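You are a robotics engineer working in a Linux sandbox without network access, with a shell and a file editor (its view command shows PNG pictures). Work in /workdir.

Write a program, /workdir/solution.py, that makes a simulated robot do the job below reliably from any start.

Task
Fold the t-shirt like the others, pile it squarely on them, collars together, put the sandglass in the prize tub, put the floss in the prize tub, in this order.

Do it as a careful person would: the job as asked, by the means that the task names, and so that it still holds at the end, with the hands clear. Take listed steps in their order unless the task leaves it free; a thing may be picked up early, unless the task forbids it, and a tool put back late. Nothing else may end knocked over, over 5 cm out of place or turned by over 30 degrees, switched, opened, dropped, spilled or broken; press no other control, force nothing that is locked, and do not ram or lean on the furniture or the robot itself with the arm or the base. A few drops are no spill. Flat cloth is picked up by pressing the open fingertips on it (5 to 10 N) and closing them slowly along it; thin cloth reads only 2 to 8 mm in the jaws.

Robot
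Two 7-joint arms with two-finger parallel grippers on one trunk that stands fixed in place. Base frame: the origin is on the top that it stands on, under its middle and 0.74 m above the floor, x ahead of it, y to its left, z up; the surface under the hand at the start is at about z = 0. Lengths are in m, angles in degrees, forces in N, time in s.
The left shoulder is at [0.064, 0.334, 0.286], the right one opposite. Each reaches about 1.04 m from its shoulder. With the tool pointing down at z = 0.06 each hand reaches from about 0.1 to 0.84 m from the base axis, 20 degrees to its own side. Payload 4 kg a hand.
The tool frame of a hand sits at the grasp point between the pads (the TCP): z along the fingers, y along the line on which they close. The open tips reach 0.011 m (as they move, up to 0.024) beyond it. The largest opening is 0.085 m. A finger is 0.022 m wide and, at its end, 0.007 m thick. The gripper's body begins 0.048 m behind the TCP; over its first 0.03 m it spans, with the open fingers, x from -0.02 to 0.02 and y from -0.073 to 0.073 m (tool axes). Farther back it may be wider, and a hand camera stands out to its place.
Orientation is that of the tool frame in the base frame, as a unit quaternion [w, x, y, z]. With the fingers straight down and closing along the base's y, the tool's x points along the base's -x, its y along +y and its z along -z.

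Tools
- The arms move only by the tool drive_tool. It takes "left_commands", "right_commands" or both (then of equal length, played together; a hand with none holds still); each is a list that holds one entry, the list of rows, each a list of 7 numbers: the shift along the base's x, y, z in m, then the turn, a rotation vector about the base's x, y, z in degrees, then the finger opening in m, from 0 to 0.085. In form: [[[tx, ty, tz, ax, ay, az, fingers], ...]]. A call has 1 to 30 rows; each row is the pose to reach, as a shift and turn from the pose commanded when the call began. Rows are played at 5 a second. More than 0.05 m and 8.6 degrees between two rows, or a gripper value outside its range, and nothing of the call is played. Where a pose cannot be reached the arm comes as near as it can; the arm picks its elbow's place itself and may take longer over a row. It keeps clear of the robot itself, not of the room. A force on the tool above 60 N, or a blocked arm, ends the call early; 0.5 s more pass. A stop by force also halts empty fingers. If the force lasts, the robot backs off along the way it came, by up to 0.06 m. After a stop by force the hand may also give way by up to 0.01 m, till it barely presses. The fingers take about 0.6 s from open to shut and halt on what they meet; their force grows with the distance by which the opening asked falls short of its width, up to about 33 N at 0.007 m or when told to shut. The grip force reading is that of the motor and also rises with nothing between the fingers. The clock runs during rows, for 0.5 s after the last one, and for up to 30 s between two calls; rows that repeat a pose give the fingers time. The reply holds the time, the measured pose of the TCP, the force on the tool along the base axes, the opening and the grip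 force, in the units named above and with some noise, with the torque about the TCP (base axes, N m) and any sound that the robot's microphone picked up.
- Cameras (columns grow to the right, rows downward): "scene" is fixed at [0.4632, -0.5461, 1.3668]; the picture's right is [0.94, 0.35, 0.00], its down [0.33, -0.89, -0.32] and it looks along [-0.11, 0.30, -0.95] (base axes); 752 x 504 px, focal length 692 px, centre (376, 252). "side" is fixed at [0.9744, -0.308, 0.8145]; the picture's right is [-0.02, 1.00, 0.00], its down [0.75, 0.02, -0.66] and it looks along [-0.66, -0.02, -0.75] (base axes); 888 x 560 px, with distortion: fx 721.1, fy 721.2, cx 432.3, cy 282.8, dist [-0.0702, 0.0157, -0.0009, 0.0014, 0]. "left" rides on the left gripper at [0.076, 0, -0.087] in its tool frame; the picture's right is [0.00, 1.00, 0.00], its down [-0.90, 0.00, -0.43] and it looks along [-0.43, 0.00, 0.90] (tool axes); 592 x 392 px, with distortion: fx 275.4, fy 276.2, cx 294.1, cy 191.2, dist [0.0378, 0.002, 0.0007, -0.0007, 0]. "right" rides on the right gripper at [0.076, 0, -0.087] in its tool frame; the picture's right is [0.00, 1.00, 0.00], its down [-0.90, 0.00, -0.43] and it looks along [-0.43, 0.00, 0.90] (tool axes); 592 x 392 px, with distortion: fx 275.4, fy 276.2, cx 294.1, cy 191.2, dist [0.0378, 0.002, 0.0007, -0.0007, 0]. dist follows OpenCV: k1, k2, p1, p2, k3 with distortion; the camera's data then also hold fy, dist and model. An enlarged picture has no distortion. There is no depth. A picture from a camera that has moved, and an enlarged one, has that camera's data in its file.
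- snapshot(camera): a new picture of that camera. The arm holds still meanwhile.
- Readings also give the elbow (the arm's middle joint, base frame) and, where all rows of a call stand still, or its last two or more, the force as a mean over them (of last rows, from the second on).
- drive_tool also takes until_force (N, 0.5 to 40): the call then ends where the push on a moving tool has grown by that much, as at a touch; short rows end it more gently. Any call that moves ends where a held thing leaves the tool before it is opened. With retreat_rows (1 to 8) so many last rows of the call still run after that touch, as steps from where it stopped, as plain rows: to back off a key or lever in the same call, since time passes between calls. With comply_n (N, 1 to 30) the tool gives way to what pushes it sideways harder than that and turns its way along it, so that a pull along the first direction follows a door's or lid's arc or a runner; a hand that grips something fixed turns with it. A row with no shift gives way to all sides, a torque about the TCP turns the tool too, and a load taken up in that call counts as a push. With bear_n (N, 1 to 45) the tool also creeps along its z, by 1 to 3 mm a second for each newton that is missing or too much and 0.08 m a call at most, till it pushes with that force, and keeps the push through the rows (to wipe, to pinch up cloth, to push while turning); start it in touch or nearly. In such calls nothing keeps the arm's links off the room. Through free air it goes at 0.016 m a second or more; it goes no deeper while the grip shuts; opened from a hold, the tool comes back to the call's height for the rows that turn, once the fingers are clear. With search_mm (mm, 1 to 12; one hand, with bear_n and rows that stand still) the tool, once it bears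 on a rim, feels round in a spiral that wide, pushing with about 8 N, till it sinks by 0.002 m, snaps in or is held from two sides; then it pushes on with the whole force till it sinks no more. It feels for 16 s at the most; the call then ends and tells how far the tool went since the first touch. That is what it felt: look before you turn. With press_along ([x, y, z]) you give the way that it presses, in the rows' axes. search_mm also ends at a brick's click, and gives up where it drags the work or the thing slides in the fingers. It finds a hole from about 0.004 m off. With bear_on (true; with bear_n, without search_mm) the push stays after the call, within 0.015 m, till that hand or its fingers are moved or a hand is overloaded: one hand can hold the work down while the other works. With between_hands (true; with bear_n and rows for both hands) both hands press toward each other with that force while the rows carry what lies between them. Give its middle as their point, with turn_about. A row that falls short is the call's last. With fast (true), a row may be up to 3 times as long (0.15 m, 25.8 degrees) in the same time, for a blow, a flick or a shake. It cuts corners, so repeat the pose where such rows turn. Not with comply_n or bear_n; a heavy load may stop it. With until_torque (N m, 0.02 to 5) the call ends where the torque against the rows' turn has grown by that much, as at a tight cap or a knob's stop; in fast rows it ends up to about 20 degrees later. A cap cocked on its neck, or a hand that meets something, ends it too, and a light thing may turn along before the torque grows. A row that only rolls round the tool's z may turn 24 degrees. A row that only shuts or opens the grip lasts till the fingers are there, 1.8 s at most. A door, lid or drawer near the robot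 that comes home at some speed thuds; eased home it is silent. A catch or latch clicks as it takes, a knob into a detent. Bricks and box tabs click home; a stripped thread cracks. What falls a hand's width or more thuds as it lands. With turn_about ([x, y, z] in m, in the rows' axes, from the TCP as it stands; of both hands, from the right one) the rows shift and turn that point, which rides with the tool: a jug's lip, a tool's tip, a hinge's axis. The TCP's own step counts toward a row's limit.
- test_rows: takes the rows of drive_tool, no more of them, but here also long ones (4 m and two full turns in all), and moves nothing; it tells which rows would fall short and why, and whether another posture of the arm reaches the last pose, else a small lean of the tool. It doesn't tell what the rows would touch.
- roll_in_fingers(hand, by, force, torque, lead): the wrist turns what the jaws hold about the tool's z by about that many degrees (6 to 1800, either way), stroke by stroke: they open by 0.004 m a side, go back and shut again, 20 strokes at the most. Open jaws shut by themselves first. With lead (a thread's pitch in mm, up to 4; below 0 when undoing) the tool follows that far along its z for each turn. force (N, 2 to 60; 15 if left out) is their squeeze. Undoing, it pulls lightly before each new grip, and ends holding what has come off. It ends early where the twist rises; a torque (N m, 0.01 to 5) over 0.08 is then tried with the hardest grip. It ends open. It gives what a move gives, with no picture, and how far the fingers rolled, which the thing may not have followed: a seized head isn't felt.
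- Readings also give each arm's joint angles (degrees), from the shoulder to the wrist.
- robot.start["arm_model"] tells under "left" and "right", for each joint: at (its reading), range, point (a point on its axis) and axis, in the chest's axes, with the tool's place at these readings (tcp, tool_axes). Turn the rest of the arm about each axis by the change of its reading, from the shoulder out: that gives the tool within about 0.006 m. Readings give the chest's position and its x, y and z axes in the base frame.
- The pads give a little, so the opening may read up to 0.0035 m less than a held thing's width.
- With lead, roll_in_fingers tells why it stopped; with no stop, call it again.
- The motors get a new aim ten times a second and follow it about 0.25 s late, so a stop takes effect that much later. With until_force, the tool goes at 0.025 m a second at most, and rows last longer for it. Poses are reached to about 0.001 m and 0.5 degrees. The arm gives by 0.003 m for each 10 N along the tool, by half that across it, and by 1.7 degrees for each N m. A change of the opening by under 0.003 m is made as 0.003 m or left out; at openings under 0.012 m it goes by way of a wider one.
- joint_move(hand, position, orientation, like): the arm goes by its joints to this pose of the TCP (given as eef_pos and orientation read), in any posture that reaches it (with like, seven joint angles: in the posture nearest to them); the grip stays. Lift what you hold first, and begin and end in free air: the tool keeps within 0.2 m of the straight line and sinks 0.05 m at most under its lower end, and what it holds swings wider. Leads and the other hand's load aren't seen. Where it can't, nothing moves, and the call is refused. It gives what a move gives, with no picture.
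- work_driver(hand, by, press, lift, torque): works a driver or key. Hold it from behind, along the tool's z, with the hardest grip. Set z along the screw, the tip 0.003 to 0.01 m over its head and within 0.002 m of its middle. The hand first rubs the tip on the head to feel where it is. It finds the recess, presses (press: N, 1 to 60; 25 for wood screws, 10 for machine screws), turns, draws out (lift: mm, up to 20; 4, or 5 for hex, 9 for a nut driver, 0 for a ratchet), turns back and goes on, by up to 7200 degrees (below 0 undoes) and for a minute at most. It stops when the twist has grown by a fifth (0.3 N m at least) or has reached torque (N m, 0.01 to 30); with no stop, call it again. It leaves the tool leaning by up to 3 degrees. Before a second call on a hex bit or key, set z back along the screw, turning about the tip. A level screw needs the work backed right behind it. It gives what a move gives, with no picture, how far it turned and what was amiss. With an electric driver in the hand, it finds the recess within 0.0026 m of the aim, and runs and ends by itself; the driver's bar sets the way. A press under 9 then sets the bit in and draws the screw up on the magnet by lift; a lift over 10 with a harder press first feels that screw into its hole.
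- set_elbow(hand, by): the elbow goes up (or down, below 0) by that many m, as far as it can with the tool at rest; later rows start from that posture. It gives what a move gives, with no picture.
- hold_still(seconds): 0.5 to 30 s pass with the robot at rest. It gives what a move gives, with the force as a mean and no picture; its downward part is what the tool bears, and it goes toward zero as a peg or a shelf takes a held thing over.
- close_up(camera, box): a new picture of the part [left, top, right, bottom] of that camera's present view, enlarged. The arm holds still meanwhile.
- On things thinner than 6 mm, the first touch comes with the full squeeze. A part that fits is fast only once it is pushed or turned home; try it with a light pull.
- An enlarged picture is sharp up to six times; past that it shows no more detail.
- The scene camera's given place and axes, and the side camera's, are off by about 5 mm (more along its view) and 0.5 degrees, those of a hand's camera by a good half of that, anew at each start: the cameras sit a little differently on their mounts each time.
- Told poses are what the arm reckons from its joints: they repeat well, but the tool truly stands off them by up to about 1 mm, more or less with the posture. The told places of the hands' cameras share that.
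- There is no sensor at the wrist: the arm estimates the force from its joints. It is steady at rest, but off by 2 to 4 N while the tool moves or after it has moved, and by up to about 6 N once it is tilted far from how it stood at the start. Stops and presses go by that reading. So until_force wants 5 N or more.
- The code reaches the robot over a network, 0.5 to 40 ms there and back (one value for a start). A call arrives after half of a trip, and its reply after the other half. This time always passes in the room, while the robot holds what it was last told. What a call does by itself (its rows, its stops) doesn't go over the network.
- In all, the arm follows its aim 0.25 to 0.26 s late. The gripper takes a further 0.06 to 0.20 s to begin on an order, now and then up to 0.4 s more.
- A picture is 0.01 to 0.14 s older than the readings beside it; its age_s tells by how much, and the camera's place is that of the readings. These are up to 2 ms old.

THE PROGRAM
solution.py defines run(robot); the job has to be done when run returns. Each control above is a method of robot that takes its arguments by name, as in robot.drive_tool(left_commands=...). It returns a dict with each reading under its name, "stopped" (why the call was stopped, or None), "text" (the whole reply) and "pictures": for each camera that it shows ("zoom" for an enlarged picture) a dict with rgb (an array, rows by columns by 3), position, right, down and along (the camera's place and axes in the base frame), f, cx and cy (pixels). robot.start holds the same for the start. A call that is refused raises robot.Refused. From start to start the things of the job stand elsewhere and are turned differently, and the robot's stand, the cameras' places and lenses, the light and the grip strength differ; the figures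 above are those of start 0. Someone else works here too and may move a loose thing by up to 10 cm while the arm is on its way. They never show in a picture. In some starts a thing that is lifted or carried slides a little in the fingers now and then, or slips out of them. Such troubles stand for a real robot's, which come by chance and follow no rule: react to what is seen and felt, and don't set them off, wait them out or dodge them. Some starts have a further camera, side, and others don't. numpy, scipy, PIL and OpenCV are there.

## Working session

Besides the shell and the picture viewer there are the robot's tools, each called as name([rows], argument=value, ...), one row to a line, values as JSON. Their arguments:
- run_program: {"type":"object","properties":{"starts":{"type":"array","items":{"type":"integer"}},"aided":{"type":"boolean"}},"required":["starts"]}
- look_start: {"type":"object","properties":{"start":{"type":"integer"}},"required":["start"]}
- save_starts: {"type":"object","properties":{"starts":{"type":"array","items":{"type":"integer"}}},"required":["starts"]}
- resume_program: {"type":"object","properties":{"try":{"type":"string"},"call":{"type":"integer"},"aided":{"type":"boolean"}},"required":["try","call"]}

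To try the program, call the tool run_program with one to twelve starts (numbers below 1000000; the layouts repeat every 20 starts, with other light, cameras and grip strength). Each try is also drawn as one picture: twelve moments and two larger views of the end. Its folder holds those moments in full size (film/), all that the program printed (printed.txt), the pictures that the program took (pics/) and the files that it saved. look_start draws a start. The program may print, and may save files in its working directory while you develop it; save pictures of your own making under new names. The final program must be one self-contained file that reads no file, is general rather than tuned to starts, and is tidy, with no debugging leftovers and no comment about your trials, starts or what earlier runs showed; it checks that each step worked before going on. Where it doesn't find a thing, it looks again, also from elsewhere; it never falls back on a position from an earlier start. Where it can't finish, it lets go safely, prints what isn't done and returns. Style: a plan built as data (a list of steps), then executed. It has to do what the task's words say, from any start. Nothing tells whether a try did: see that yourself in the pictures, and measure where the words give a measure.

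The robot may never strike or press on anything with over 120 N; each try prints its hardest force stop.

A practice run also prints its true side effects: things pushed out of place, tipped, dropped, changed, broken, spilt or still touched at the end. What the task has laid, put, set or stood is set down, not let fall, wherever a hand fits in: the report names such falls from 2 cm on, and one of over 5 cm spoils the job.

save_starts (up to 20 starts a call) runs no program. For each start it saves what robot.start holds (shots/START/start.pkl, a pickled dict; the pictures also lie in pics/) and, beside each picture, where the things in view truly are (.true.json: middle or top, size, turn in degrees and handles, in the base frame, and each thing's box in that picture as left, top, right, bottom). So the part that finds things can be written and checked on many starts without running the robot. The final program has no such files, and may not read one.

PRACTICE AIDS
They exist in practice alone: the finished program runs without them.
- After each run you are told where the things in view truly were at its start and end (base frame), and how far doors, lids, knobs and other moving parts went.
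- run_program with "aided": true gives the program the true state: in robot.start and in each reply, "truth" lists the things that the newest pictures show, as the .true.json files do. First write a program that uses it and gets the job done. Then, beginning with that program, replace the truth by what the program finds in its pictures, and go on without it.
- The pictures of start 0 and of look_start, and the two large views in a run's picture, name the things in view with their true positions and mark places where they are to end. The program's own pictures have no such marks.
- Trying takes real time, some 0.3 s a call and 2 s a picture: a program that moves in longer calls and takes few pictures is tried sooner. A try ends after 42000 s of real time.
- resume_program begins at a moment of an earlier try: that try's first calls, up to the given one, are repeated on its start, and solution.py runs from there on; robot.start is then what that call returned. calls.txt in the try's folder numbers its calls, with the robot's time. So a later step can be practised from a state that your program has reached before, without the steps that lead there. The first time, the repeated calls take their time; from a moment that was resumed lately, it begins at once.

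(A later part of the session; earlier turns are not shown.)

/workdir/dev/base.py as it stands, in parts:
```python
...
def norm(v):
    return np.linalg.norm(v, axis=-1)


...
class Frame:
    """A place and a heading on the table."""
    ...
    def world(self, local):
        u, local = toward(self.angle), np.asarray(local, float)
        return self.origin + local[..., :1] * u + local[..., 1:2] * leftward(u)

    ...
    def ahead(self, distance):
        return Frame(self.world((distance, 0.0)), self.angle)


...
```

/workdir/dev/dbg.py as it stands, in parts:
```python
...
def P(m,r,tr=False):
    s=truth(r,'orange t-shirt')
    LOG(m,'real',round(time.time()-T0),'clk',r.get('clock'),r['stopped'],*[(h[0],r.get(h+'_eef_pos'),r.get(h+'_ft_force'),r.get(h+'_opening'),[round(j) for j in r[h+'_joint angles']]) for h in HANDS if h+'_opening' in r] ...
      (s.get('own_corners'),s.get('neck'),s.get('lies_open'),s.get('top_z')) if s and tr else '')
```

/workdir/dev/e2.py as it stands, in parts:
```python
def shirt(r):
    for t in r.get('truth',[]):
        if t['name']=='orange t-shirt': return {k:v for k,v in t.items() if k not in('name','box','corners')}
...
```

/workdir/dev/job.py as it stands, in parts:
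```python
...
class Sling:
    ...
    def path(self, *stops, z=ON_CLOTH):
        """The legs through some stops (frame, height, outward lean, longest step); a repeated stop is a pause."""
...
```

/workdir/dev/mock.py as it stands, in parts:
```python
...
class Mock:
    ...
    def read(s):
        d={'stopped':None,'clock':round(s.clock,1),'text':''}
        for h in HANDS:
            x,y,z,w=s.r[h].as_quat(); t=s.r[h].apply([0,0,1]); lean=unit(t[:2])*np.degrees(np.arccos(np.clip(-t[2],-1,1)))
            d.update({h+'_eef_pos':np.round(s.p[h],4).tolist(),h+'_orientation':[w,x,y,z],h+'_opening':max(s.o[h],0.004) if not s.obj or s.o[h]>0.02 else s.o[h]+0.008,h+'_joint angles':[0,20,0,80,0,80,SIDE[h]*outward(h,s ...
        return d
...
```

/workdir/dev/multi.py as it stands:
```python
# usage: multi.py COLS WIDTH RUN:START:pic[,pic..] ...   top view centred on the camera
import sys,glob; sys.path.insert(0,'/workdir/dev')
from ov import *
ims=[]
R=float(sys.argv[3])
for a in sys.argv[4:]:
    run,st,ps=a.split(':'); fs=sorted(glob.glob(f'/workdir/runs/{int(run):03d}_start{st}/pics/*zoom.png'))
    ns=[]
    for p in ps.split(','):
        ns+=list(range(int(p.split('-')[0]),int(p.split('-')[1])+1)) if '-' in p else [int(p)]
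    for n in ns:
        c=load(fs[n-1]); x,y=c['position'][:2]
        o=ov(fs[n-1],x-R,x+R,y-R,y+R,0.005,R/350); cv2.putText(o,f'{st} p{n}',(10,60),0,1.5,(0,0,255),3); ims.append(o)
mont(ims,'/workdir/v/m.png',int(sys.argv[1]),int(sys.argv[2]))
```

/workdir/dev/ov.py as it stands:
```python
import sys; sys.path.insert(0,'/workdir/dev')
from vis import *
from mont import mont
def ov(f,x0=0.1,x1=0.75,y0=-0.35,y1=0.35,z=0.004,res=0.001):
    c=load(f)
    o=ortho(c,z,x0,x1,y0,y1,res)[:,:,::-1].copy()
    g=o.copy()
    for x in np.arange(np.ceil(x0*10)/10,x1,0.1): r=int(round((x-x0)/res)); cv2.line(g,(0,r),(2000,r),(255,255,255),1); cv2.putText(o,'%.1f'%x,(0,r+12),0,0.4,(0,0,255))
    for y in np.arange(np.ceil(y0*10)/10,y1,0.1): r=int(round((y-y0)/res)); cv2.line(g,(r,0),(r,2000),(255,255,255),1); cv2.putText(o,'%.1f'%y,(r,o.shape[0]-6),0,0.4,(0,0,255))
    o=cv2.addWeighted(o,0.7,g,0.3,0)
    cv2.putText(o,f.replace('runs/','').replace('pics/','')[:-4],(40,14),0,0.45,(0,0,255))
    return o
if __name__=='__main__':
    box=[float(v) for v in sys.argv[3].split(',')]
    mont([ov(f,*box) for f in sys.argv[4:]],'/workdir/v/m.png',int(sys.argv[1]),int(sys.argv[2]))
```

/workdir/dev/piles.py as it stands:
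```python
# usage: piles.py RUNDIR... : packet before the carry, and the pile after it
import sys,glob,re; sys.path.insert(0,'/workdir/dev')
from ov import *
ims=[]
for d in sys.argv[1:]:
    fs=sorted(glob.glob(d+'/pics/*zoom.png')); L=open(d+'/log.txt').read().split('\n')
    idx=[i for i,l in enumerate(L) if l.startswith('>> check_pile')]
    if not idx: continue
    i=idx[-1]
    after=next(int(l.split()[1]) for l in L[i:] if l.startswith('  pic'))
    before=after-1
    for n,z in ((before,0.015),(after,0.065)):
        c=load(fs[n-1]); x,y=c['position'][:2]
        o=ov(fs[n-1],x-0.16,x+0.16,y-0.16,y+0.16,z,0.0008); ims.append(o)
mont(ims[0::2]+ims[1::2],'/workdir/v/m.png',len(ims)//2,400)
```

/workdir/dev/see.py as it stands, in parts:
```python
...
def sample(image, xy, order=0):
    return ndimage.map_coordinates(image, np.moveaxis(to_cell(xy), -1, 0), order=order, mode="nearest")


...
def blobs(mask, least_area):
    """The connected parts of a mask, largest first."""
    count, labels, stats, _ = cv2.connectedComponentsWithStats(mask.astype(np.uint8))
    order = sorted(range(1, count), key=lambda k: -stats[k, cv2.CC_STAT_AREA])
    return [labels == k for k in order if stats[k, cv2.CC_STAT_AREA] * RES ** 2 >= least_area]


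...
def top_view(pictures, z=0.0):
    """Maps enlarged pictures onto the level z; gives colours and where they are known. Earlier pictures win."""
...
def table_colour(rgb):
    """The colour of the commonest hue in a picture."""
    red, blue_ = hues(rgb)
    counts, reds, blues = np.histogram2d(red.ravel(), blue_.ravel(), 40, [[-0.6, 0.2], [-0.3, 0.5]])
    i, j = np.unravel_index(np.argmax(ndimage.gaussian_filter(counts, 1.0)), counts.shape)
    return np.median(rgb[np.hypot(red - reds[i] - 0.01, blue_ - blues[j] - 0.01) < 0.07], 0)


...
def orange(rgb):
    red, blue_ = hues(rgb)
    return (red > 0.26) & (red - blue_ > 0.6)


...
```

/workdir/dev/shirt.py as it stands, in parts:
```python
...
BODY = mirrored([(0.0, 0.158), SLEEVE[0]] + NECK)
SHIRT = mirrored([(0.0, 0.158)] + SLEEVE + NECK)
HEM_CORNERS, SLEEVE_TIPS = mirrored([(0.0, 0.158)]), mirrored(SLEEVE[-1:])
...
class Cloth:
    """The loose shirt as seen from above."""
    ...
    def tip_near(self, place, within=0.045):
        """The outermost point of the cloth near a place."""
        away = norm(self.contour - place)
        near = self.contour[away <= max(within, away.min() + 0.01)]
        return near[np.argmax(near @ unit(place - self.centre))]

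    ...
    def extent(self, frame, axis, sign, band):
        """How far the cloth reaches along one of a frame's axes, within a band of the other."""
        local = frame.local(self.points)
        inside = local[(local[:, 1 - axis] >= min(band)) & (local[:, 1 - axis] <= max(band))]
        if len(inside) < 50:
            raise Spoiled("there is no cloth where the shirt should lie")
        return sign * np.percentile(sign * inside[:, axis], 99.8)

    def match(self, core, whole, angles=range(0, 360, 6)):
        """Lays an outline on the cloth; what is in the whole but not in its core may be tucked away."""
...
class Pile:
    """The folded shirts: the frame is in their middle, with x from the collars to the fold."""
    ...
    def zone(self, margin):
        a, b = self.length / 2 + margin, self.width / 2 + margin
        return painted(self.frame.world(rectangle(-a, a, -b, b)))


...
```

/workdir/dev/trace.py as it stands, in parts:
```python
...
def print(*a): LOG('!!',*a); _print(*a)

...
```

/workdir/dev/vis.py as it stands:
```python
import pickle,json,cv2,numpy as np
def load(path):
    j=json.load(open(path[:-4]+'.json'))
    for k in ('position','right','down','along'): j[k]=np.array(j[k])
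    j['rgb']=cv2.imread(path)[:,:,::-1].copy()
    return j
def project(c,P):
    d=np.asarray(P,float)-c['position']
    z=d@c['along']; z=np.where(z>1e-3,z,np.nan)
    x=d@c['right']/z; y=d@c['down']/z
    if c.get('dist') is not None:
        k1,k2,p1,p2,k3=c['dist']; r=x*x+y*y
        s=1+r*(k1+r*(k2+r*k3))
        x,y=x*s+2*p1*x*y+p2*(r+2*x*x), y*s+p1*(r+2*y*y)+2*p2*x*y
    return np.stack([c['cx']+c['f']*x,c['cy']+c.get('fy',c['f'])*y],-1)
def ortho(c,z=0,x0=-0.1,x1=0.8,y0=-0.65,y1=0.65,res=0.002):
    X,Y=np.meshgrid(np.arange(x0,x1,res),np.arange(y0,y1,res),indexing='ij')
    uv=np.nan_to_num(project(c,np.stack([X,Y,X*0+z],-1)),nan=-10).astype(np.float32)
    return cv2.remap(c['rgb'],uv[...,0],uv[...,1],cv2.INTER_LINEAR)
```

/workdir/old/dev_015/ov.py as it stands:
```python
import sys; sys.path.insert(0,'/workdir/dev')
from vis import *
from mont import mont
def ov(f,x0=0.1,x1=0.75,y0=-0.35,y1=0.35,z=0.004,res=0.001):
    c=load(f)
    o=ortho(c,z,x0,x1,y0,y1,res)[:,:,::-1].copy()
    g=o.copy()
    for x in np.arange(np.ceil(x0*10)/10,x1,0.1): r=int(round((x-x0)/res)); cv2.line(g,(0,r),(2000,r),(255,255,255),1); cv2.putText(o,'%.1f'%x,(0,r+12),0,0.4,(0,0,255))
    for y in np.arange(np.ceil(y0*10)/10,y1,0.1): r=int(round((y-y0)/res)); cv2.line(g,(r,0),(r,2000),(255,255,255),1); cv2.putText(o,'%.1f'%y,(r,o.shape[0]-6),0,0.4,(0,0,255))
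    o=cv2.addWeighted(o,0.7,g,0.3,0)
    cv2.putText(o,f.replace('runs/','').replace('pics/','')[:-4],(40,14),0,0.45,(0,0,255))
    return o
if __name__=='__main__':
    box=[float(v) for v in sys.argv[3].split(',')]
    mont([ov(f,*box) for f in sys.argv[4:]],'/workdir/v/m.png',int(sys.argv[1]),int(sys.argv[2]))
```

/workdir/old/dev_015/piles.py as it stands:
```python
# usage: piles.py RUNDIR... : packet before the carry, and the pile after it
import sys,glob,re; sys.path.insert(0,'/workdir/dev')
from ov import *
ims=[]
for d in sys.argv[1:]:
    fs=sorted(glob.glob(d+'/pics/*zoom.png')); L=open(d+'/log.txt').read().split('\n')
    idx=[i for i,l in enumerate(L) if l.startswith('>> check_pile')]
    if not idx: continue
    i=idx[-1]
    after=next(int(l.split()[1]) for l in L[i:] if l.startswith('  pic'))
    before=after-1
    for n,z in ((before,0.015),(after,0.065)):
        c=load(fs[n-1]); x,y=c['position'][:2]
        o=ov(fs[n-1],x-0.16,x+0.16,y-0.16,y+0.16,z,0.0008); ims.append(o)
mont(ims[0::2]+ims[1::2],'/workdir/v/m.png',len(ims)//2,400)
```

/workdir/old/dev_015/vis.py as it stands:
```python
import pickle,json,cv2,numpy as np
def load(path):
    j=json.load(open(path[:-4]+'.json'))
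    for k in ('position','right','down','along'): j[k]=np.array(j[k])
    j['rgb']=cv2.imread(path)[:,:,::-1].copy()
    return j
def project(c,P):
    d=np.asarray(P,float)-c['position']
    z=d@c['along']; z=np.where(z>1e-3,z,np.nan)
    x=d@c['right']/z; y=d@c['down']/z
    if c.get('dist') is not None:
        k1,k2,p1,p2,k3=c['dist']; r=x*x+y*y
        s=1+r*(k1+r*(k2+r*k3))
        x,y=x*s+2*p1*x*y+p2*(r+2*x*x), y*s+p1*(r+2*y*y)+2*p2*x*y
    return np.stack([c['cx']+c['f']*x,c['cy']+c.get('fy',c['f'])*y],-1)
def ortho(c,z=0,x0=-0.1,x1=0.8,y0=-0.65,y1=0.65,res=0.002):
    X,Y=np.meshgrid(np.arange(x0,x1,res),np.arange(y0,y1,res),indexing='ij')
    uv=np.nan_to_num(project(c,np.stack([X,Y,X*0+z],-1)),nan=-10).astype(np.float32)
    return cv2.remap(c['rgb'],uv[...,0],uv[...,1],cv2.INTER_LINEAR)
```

View /workdir/v/m.png

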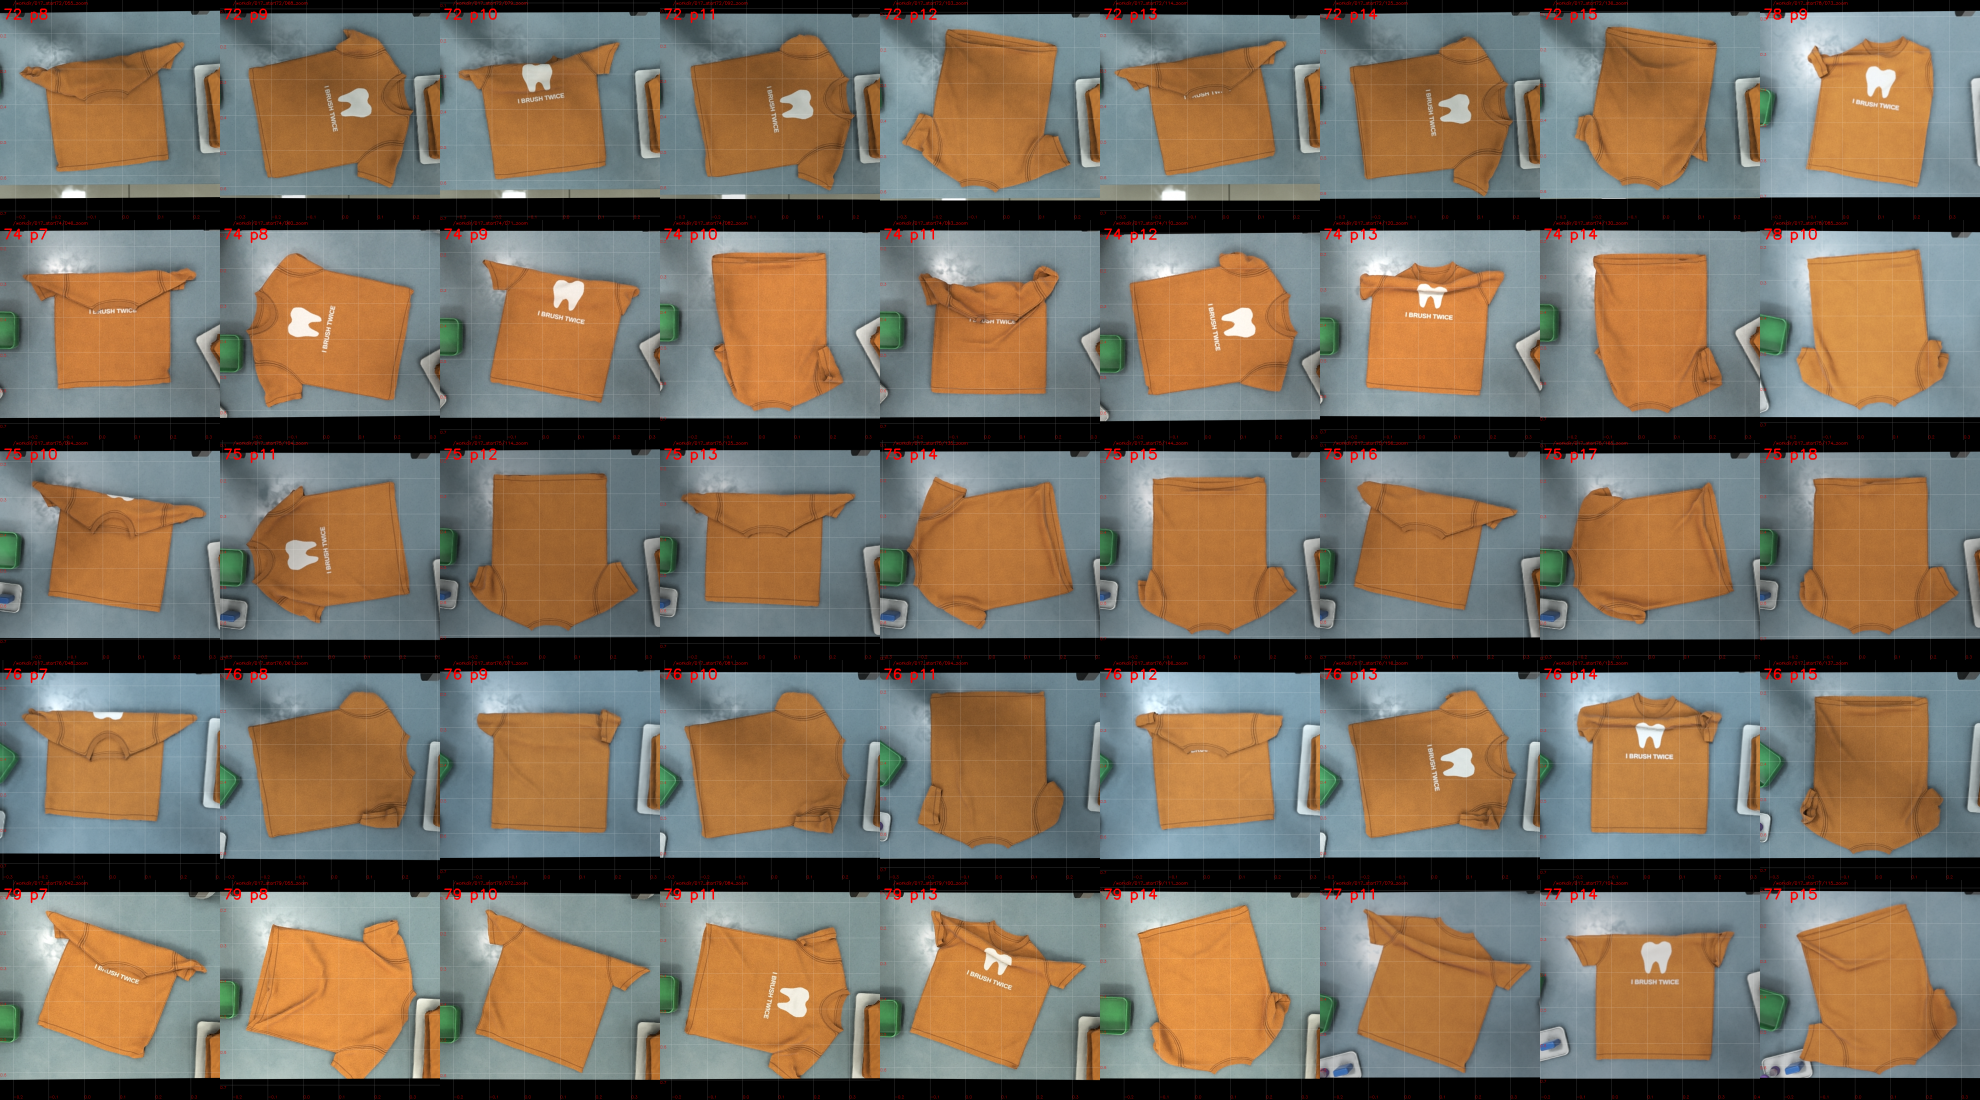

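```bash
cd /workdir && for s in 72 78 79; do echo == $s; awk '/>> fold_side/,/>> put_in|!!/' runs/017_start$s/log.txt | grep -E "^>> (fold_s|fold_h|pile_up|pinch)|<pinch|held|pile Pile" | sed -E "s/, \[[-0-9, ]+\]\)/)/g; s/real [0-9]+ //" | cut -c1-210; done; python3 dev/multi.py 3 620 0.15 17:78:16 17:79:20 17:78:14
```

```text
== 72
>> fold_side [-1, []]
>> pinch [{'left': ([0.157, -0.134], 170.954), 'right': ([0.449, -0.215], 170.954)}]
  <pinch None clk 267.7 None ('l', [0.1565, -0.1376, 0.0257], [-0.2, -2.6, 8.1], 0.0033) ('r', [0.4498, -0.2177, 0.0283], [-2.2, -2.2, 8.4], 0.0045) 
  held [0.0033, 0.0039]
>> fold_side [1, [-1]]
>> pinch [{'right': ([0.198, 0.124], 170.637), 'left': ([0.499, 0.094], 170.637)}]
  <pinch None clk 280.9 None ('l', [0.5006, 0.096, 0.0273], [-1.3, 0.1, 6.2], 0.0033) ('r', [0.1996, 0.1279, 0.0253], [0.0, 1.9, 5.9], 0.0039) 
  held [0.0036, 0.0027]
>> fold_half []
>> pinch [{'left': ([0.559, 0.001], 260.721), 'right': ([0.539, -0.127], 80.721)}]
  <pinch None clk 296.7 None ('l', [0.5619, -0.0008, 0.0279], [0.3, -1.8, 6.4], 0.0036) ('r', [0.5416, -0.1275, 0.0256], [2.0, -0.6, 5.9], 0.0033) 
  held [0.0036, 0.0033]
>> pile_up []
  pile Pile(frame=Frame(origin=array([0.40751865, 0.32333817]), angle=np.float64(5.411887168884277)), length=0.21652658081054688, width=0.17882305908203125, top=np.float64(0.047499999999999994))
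>> pinch [{'left': ([0.162, 0.068], 262.927), 'right': ([0.144, -0.061], 82.927)}]
  <pinch None clk 331.1 None ('l', [0.1598, 0.0676, 0.0302], [-2.5, -0.4, 5.7], 0.0069) ('r', [0.1432, -0.0595, 0.0284], [-0.3, 0.1, 6.9], 0.0039) 
  held [0.0039, 0.0036]
== 78
>> fold_side [-1, []]
>> pinch [{'left': ([0.259, -0.112], 184.893), 'right': ([0.535, -0.136], 184.893)}]
  <pinch None clk 152.1 None ('l', [0.2605, -0.115, 0.0257], [-2.6, -1.5, 5.8], 0.0029) ('r', [0.5373, -0.1376, 0.027], [-1.6, -2.3, 6.5], 0.004) 
  held [0.0025, 0.004]
>> fold_side [1, [-1]]
>> pinch [{'right': ([0.235, 0.151], 185.016), 'left': ([0.526, 0.226], 185.016)}]
  <pinch None clk 165.3 None ('l', [0.5271, 0.2269, 0.0258], [-2.5, 1.6, 7.3], 0.0029) ('r', [0.2363, 0.1533, 0.026], [-2.0, 0.3, 7.8], 0.0036) 
  held [0.0032, 0.0029]
>> fold_half []
>> pinch [{'left': ([0.615, 0.093], 270.21), 'right': ([0.621, -0.037], 90.21)}]
  <pinch None clk 179.4 None ('l', [0.6188, 0.0926, 0.0271], [-0.2, -0.5, 7.1], 0.0036) ('r', [0.6239, -0.035, 0.0271], [0.1, -0.9, 7.2], 0.0025) 
  held [0.0036, 0.0025]
>> pile_up []
  pile Pile(frame=Frame(origin=array([0.49076138, 0.48144778]), angle=np.float64(6.072451591491699)), length=0.21645420837402343, width=0.17920562744140625, top=np.float64(0.0478))
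>> pinch [{'left': ([0.22, 0.089], 268.503), 'right': ([0.22, -0.041], 88.503)}]
  <pinch None clk 209.1 None ('l', [0.2193, 0.0887, 0.0296], [-0.2, 0.2, 9.2], 0.0072) ('r', [0.2185, -0.0403, 0.0308], [-2.2, 0.0, 6.8], 0.004) 
  held [0.0061, 0.004]
== 79
>> fold_side [-1, []]
>> pinch [{'left': ([0.24, -0.131], 194.869), 'right': ([0.54, -0.089], 194.869)}]
  <pinch None clk 209.5 None ('l', [0.2415, -0.1338, 0.0262], [-1.0, -1.8, 4.5], 0.0027) ('r', [0.5415, -0.0899, 0.0286], [0.7, -0.6, 6.2], 0.0044) 
  held [0.0027, 0.0041]
>> fold_side [1, [-1]]
>> pinch [{'right': ([0.168, 0.124], 197.187), 'left': ([0.422, 0.239], 197.187)}]
  <pinch None clk 221.7 None ('l', [0.4217, 0.2416, 0.0258], [-0.6, 0.5, 6.1], 0.0031) ('r', [0.1683, 0.1263, 0.026], [-0.4, 1.1, 7.1], 0.0027) 
  held [0.0027, 0.0031]
>> fold_half []
>> pinch [{'left': ([0.544, 0.173], 287.33), 'right': ([0.586, 0.05], 107.33)}]
  <pinch None clk 235.7 None ('l', [0.5482, 0.173, 0.0273], [1.5, 0.0, 5.4], 0.0044) ('r', [0.5886, 0.0507, 0.0276], [-0.5, 1.8, 4.4], 0.0031) 
  held [0.0041, 0.0031]
>> pile_up []
  pile Pile(frame=Frame(origin=array([0.58142139, 0.42462283]), angle=np.float64(-1.1016769409179688)), length=0.21806826782226563, width=0.17902883911132814, top=np.float64(0.047900000000000005))
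>> pinch [{'left': ([0.184, 0.064], 282.132), 'right': ([0.206, -0.065], 102.132)}]
  <pinch None clk 266.1 None ('l', [0.183, 0.0631, 0.0302], [-2.9, -1.2, 5.0], 0.0075) ('r', [0.2057, -0.0645, 0.0286], [-3.4, 0.5, 7.1], 0.0037) 
  held [0.0044, 0.0031]
```

View /workdir/v/m.png

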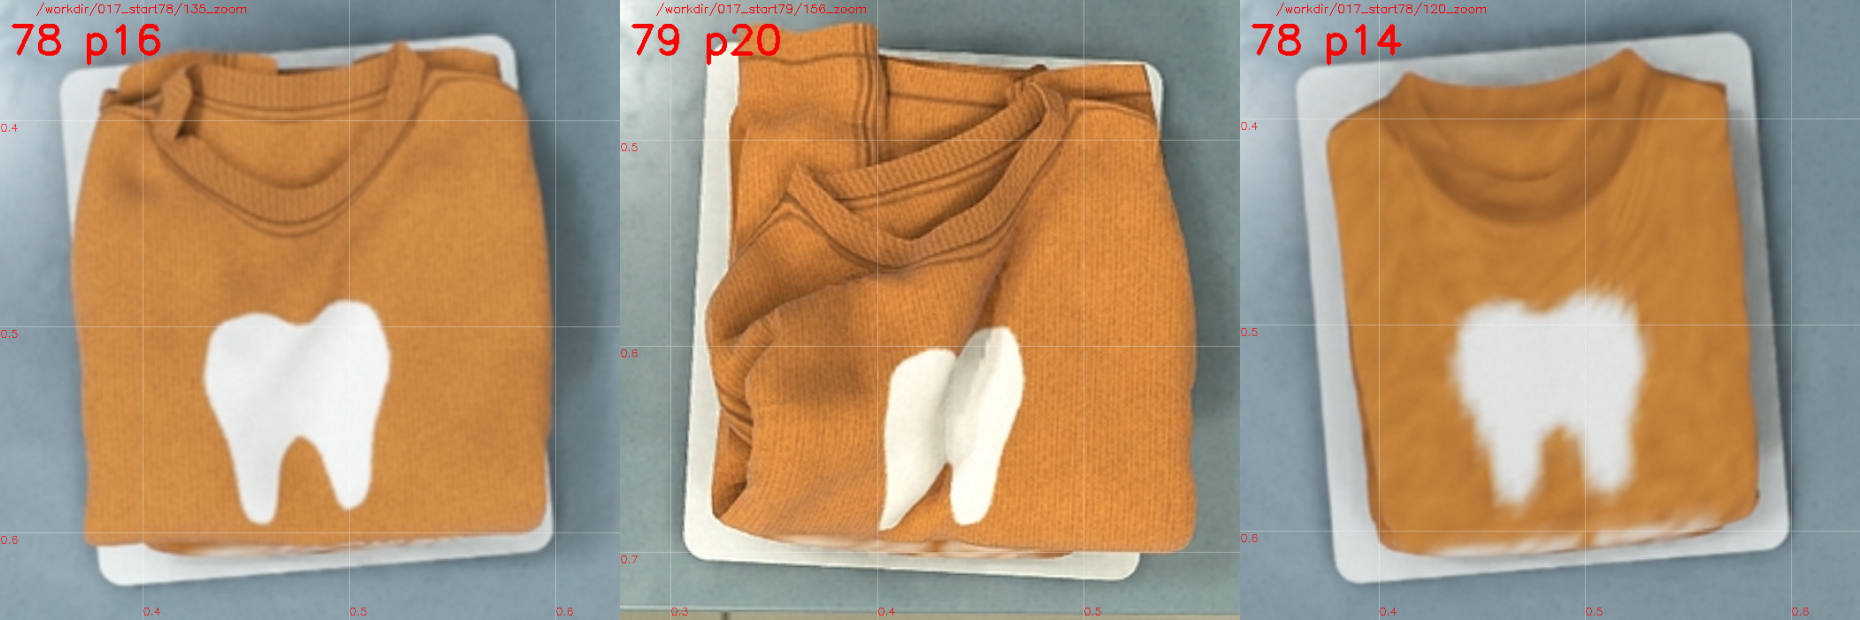

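```bash
cd /workdir && sed -n '/def fold_half/,/def check_pile/p' old/dev_015/job.py; grep -n -A8 "def edge_grip" old/dev_015/shirt.py; for s in 61 62 64 66 68; do awk '/>> pile_up/,/>> check_pile/' runs/015_start$s/log.txt | grep -E "<pinch|<carry" | sed -E "s/, \[[-0-9, ]+\]\)/)/g; s/real [0-9]+ //; s/\[[-0-9., ]+\], //g" | tr '\n' ' '; echo; done; python3 dev/piles.py runs/015_start6[12468]
```

```text
    def fold_half(self):
        """Folds the collar end over onto the hem, which brings the front of the shirt on top."""
        strip = folded(BODY, (-1, 1))
        cloth = self.see_shirt(strip, strip, 0.01)
        lines = {hand: SIDE[hand] * HAND_SPREAD for hand in HANDS}
        starts = {hand: (cloth.extent(self.shirt, 0, 1, (b, b + 0.01 * SIDE[hand])), b) for hand, b in lines.items()}
        ends = {hand: (cloth.extent(self.shirt, 0, -1, (b - 0.01, b + 0.01)) + 0.005, b) for hand, b in lines.items()}
        self.fold_over(starts, ends, CAMERAS_APART, 180, 0.04)
        self.places["shirt"] = self.shirt.world((0.1, 0.0))

    def pile_up(self):
        """Lifts the folded shirt by its collar end and draws it down onto the pile, fold first."""
        self.measure_pile(self.pile.frame.origin)
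        cloth = self.see_shirt(PACKET, PACKET, 0.015, 0.9, 0.06)
        if area_of(cloth.print) < 0.003:
            raise Spoiled("the print does not show on the folded shirt")
        frame, pile, bite = self.shirt, self.pile, 0.036
        edge = {hand: (cloth.extent(frame, 0, -1, SIDE[hand] * HAND_SPREAD + np.array([-0.01, 0.01])),
                       SIDE[hand] * HAND_SPREAD) for hand in HANDS}
        self.pinch_edge({hand: frame.world(xy) for hand, xy in edge.items()},
                        {hand: frame.angle + CAMERAS_APART[hand] for hand in HANDS}, toward(frame.angle), bite)
        start, end, top = frame.ahead(bite), pile.frame.ahead(-0.098), pile.top
        sling = Sling(start, {hand: (0.0, SIDE[hand] * HAND_SPREAD) for hand in HANDS}, CAMERAS_APART)
        self.carry(sling.leg(start.ahead(0.045), 0.13, step=0.05), sling.leg(start.ahead(0.155), 0.25, step=0.05),
                   sling.leg(start.ahead(0.165), top + 0.28, step=0.05),
                   sling.leg(end.ahead(0.225), top + 0.28, step=0.05), sling.leg(end.ahead(0.225), top + 0.275, rows=2),
                   sling.leg(end.ahead(0.215), top + 0.218, step=0.03),
                   sling.leg(end.ahead(0.06), top + 0.088, 15, step=0.03),
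                   sling.leg(end, top + 0.036, 25, step=0.03), {hand: aim() for hand in HANDS})
        self.release(HANDS, back=-0.02 * toward(end.angle))
        self.check_pile()

    def check_pile(self):
  <pinch None clk 407.4 None ('l', 0.007) ('r', 0.0058)    <carry None clk 415.8 None ('l', 0.0067) ('r', 0.0048)  
  <pinch None clk 759.0 None ('l', 0.0047) ('r', 0.0055)    <carry None clk 767.3 None ('l', 0.0047) ('r', 0.0051)  
  <pinch None clk 596.3 None ('l', 0.008) ('r', 0.0852)    <carry None clk 602.8 None ('l', 0.0064) ('r', 0.0852)    <pinch None clk 614.2 None ('l', 0.0404) ('r', 0.0048)    <carry None clk 621.3 None ('l', 0.0404) ('r', 0.0044)    <pinch None clk 637.8 None ('l', 0.004) ('r', 0.004)    <carry None clk 643.2 None ('l', 0.004) ('r', 0.004)    <pinch None clk 655.9 None ('l', 0.0052) ('r', 0.0044)    <carry None clk 659.5 None ('l', 0.0044) ('r', 0.0044)    <pinch None clk 675.0 None ('l', 0.0036) ('r', 0.0036)    <carry None clk 681.5 None ('l', 0.0036) ('r', 0.0036)    <pinch None clk 699.2 None ('l', 0.0064) ('r', 0.0048)    <carry None clk 706.6 None ('l', 0.0052) ('r', 0.004)    <pinch None clk 723.6 None ('l', 0.0072) ('r', 0.0852)    <carry None clk 731.1 None ('l', 0.0056) ('r', 0.0852)    <pinch None clk 745.3 None ('l', 0.0064) ('r', 0.0048)    <carry None clk 751.3 None ('l', 0.0036) ('r', 0.0044)    <pinch None clk 762.3 None ('l', 0.0052) ('r', 0.0048)    <carry None clk 768.8 None ('l', 0.0048) ('r', 0.0048)    <pinch None clk 785.3 None ('l', 0.0052) ('r', 0.0064)    <carry None clk 788.8 None ('l', 0.0048) ('r', 0.0032)    <pinch None clk 804.2 None ('l', 0.004) ('r', 0.0072)    <carry None clk 811.0 None ('l', 0.0036) ('r', 0.0052)    <pinch None clk 825.5 None ('l', 0.0044) ('r', 0.0852)    <carry None clk 828.8 None ('l',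 0.0036) ('r', 0.0852)    <pinch None clk 844.3 None ('l', 0.008) ('r', 0.0852)    <pinch None clk 882.6 None ('l', 0.0852) ('r', 0.0072)    <carry None clk 890.2 None ('l', 0.0852) ('r', 0.0064)    <pinch None clk 905.1 None ('l', 0.0852) ('r', 0.0048)    <carry None clk 914.0 None ('l', 0.0852) ('r', 0.0044)    <pinch None clk 925.8 None ('l', 0.0044) ('r', 0.0056)    <carry None clk 931.7 None ('l', 0.0044) ('r', 0.0056)    <pinch None clk 952.2 None ('l', 0.0052) ('r', 0.0052)    <carry None clk 959.1 None ('l', 0.0044) ('r', 0.0048)    <pinch None clk 974.4 None ('l', 0.0044) ('r', 0.0068)    <pinch None clk 1040.2 None ('l', 0.006) ('r', 0.0852)    <carry None clk 1046.1 None ('l', 0.0044) ('r', 0.0852)    <pinch None clk 1056.2 None ('l', 0.0404) ('r', 0.0076)    <carry None clk 1062.6 None ('l', 0.0404) ('r', 0.0068)    <pinch None clk 1076.1 None ('l', 0.0852) ('r', 0.0084)    <carry None clk 1085.5 None ('l', 0.0852) ('r', 0.006)    <pinch None clk 1100.2 None ('l', 0.0852) ('r', 0.004)    <carry None clk 1107.9 None ('l', 0.0852) ('r', 0.004)    <pinch None clk 1118.1 None ('l', 0.004) ('r', 0.0048)    <carry None clk 1123.5 None ('l', 0.004) ('r', 0.0048)    <pinch None clk 1138.0 None ('l', 0.0048) ('r', 0.0032)    <carry None clk 1145.3 None ('l', 0.0048) ('r', 0.0028)    <pinch None clk 1160.7 None ('l', 0.0028) ('r', 0.0036)    <carry None clk 1168.3 None ('l', 0.0024) ('r', 0.0036)    <pinch None clk 1180.9 None ('l', 0.0044) ('r', 0.0044)    <carry None clk 1183.6 None ('l', 0.0044) ('r', 0.0044)    <pinch None clk 1194.3 None ('l', 0.004) ('r', 0.004)    <carry None clk 1196.3 None ('l', 0.004) ('r', 0.004)    <pinch None clk 1210.5 None ('l', 0.004) ('r', 0.0024)    <carry None clk 1214.4 None ('l', 0.0036) ('r', 0.002)    <pinch None clk 1243.7 None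 ('l', 0.0064) ('r', 0.004)    <carry None clk 1251.5 None ('l', 0.0052) ('r', 0.004)  
  <pinch None clk 959.2 None ('l', 0.0048) ('r', 0.0044)    <carry None clk 966.9 None ('l', 0.0048) ('r', 0.004)  
  <pinch None clk 171.5 None ('l', 0.0047) ('r', 0.0055)    <carry None clk 179.5 None ('l', 0.0053) ('r', 0.0045)  
```

View /workdir/v/m.png

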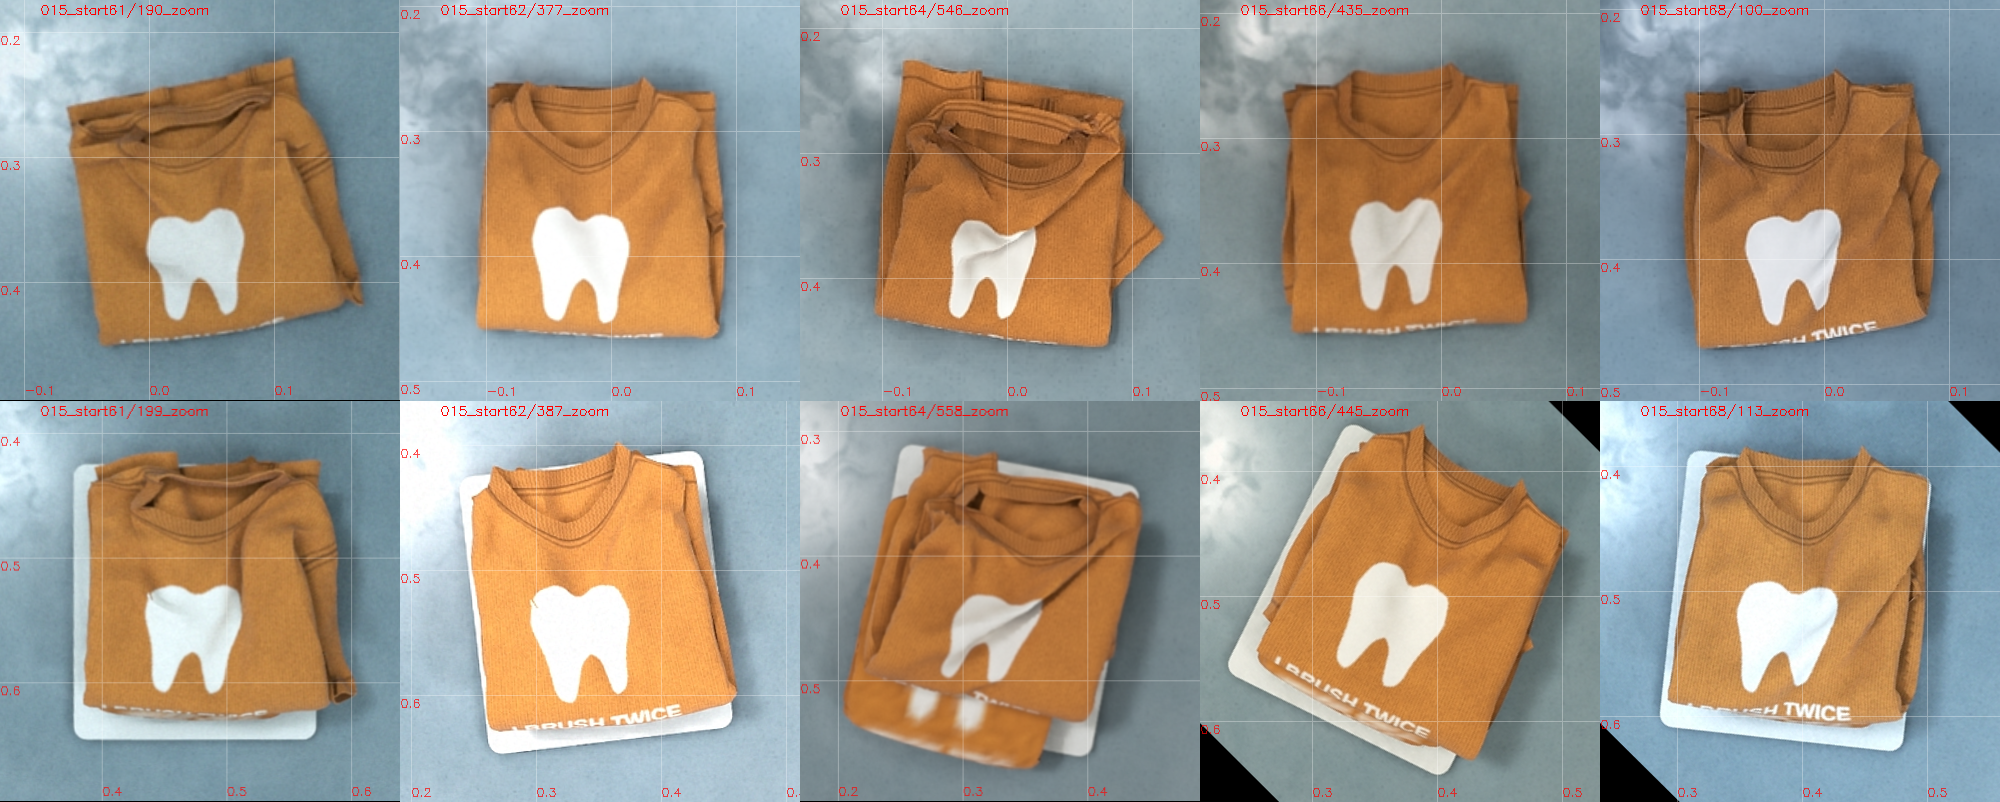

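```bash
cd /workdir && cat > dev/states.py <<'E'
# builds the cloth states of runs into states/RUN_START_PIC_PREVIOUSACT.npz
import sys,glob,os,re,json; sys.path.insert(0,'/workdir/dev')
import numpy as np, cv2
exec(open('/workdir/dev/base.py').read()+open('/workdir/dev/see.py').read()+open('/workdir/dev/shirt.py').read())
from vis import load
os.makedirs('/workdir/states',exist_ok=True)
for d in sys.argv[1:]:
    fs=sorted(glob.glob(d+'/pics/*zoom.png')); gain={}; run=[]; act='start'; pile=None; z=0.005; tried=None
    for l in open(d+'/log.txt'):
        if l.startswith('  pic'):
            n,h=int(l.split()[1]),l.split()[2]; c=load(fs[n-1])
            if h not in gain: gain[h]=110/table_colour(c['rgb'])
            c['rgb']=np.clip(c['rgb']*gain[h],0,255).astype(np.uint8); run.append((n,c))
        elif l.startswith('  pile'):
            v=[float(x) for x in re.findall(r'-?\d+\.\d+',l)]; pile=Pile(Frame(np.array(v[:2]),v[2]),*v[3:6]); run=[]
        elif l.startswith('  <survey'): run=[]; act='survey'; z=0.005
        elif l.startswith('>> try'): act=l.split()[2]; run=[]
        elif l.startswith('>> fold_side [-1'): act='ready'; run=[]
        elif l.startswith('>> fold_side [1'): act='side'; run=[]
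        elif l.startswith('>> fold_half'): act='strip'; run=[]; z=0.01
        elif l.startswith('>> pile_up'): act='packet'; run=[]; z=0.015
        elif l.startswith('>> check_pile'): act='piled'; run=[]
        if run and (l.startswith('  <match') or act=='piled'):
            rgb,seen=top_view([c for _,c in run],pile.top+0.012 if act=='piled' else z)
            b=blobs(orange(rgb)&seen&(pile.zone(0.15) if act=='piled' else ~pile.zone(0.01)),0.01)
            if b: np.savez_compressed('/workdir/states/%s_%s_%03d_%s.npz'%(d.split('/')[-1][:3],d.split('start')[-1],run[-1][0],act),blob=b[0],rgb=rgb[::2,::2],pile=np.r_[pile.frame.origin,pile.frame.angle,pile.length,pile.width,pile.top])
            run=[]
            if act=='piled': act='after'
E
python3 dev/states.py runs/017_start* && cat > /tmp/fit.py <<'E'
import sys,glob,os; sys.path.insert(0,'/workdir/dev')
exec(open('/workdir/dev/base.py').read()+open('/workdir/dev/see.py').read()+open('/workdir/dev/shirt.py').read())
acc=np.zeros((520,600)); n=0; L=[]
A,B=np.meshgrid(np.arange(-0.03,0.49,0.001)[:520],np.arange(-0.3,0.3,0.001)[:600],indexing='ij')
for f in sorted(glob.glob('/workdir/states/017*hem.npz')):
    c=Cloth(np.load(f)['blob']); m=c.match(BODY,SHIRT)
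    if m.cover<0.985: continue
    F=m.frame; l,r=(c.tip_near(p,0.04) for p in F.world(HEM_CORNERS)); H=Frame((l+r)/2,F.angle)
    a=c.extent(H,0,-1,(-0.12,0.12)); a=np.median([c.extent(H,0,-1,(b,b+0.01)) for b in np.arange(-0.13,0.13,0.02)]); H=H.ahead(a)
    M=sample(c.mask.astype(float),H.world(np.stack([A,B],-1))); acc+=M+M[:,::-1]; n+=2
    L.append((round(c.extent(H,0,1,(-0.08,0.08)),3),round(norm(l-r),3)))
print(n//2,L)
im=cv2.applyColorMap((acc/n*255).astype(np.uint8),cv2.COLORMAP_VIRIDIS); im=cv2.resize(im,None,fx=1.6,fy=1.6)
px=lambda P: np.round((np.asarray(P)[:,::-1]+(0.3,0.03))*1600).astype(np.int32)
cv2.polylines(im,[px(SHIRT)],True,(0,0,255),1)
for lev in (0.1,0.5,0.9):
    cs=cv2.findContours((acc/n>lev).astype(np.uint8),cv2.RETR_EXTERNAL,cv2.CHAIN_APPROX_NONE)[0]; cc=max(cs,key=len)
    ap=cv2.approxPolyDP(cc,3,True)[:,0]; P=ap[:,::-1]*0.001-(0.03,0.3); print(lev,np.round(P[P[:,1]>=-0.01],3).tolist()); cv2.polylines(im,[px(P)],True,(255,255,255),1)
cv2.imwrite('/workdir/v/m.png',im)
E
python3 /tmp/fit.py
```

```text
42 [(np.float64(0.431), np.float64(0.302)), (np.float64(0.43), np.float64(0.308)), (np.float64(0.437), np.float64(0.313)), (np.float64(0.435), np.float64(0.316)), (np.float64(0.424), np.float64(0.307)), (np.float64(0.434), np.float64(0.298)), (np.float64(0.428), np.float64(0.308)), (np.float64(0.428), np.float64(0.311)), (np.float64(0.433), np.float64(0.309)), (np.float64(0.426), np.float64(0.313)), (np.float64(0.435), np.float64(0.306)), (np.float64(0.433), np.float64(0.311)), (np.float64(0.439), np.float64(0.314)), (np.float64(0.437), np.float64(0.314)), (np.float64(0.44), np.float64(0.311)), (np.float64(0.434), np.float64(0.298)), (np.float64(0.442), np.float64(0.31)), (np.float64(0.44), np.float64(0.312)), (np.float64(0.428), np.float64(0.314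)), (np.float64(0.431), np.float64(0.309)), (np.float64(0.431), np.float64(0.307)), (np.float64(0.434), np.float64(0.311)), (np.float64(0.433), np.float64(0.31)), (np.float64(0.433), np.float64(0.315)), (np.float64(0.433), np.float64(0.312)), (np.float64(0.433), np.float64(0.313)), (np.float64(0.428), np.float64(0.31)), (np.float64(0.433), np.float64(0.313)), (np.float64(0.429), np.float64(0.32)), (np.float64(0.438), np.float64(0.312)), (np.float64(0.429), np.float64(0.319)), (np.float64(0.431), np.float64(0.319)), (np.float64(0.433), np.float64(0.315)), (np.float64(0.44), np.float64(0.309)), (np.float64(0.437), np.float64(0.319)), (np.float64(0.44), np.float64(0.317)), (np.float64(0.433), np.float64(0.314)), (np.float64(0.438), np.float64(0.311)), (np.float64(0.427), np.float64(0.312)), (np.float64(0.432), np.float64(0.305)), (np.float64(0.43), np.float64(0.31)), (np.float64(0.432), np.float64(0.314))]
0.1 [[0.435, 0.012], [0.444, 0.053], [0.433, 0.067], [0.376, 0.188], [0.357, 0.208], [0.334, 0.244], [0.321, 0.246], [0.277, 0.214], [0.26, 0.207], [0.251, 0.196], [0.251, 0.168], [0.246, 0.165], [0.02, 0.162], [-0.002, 0.156], [-0.005, 0.134]]
0.5 [[0.426, -0.009], [0.428, 0.025], [0.436, 0.05], [0.367, 0.185], [0.349, 0.199], [0.303, 0.204], [0.269, 0.196], [0.262, 0.188], [0.257, 0.164], [0.248, 0.16], [0.053, 0.16], [0.003, 0.156], [-0.001, 0.021]]
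0.9 [[0.419, -0.008], [0.421, 0.026], [0.428, 0.051], [0.395, 0.116], [0.365, 0.147], [0.317, 0.184], [0.272, 0.168], [0.257, 0.156], [0.064, 0.151], [0.008, 0.154], [0.003, 0.142]]
```

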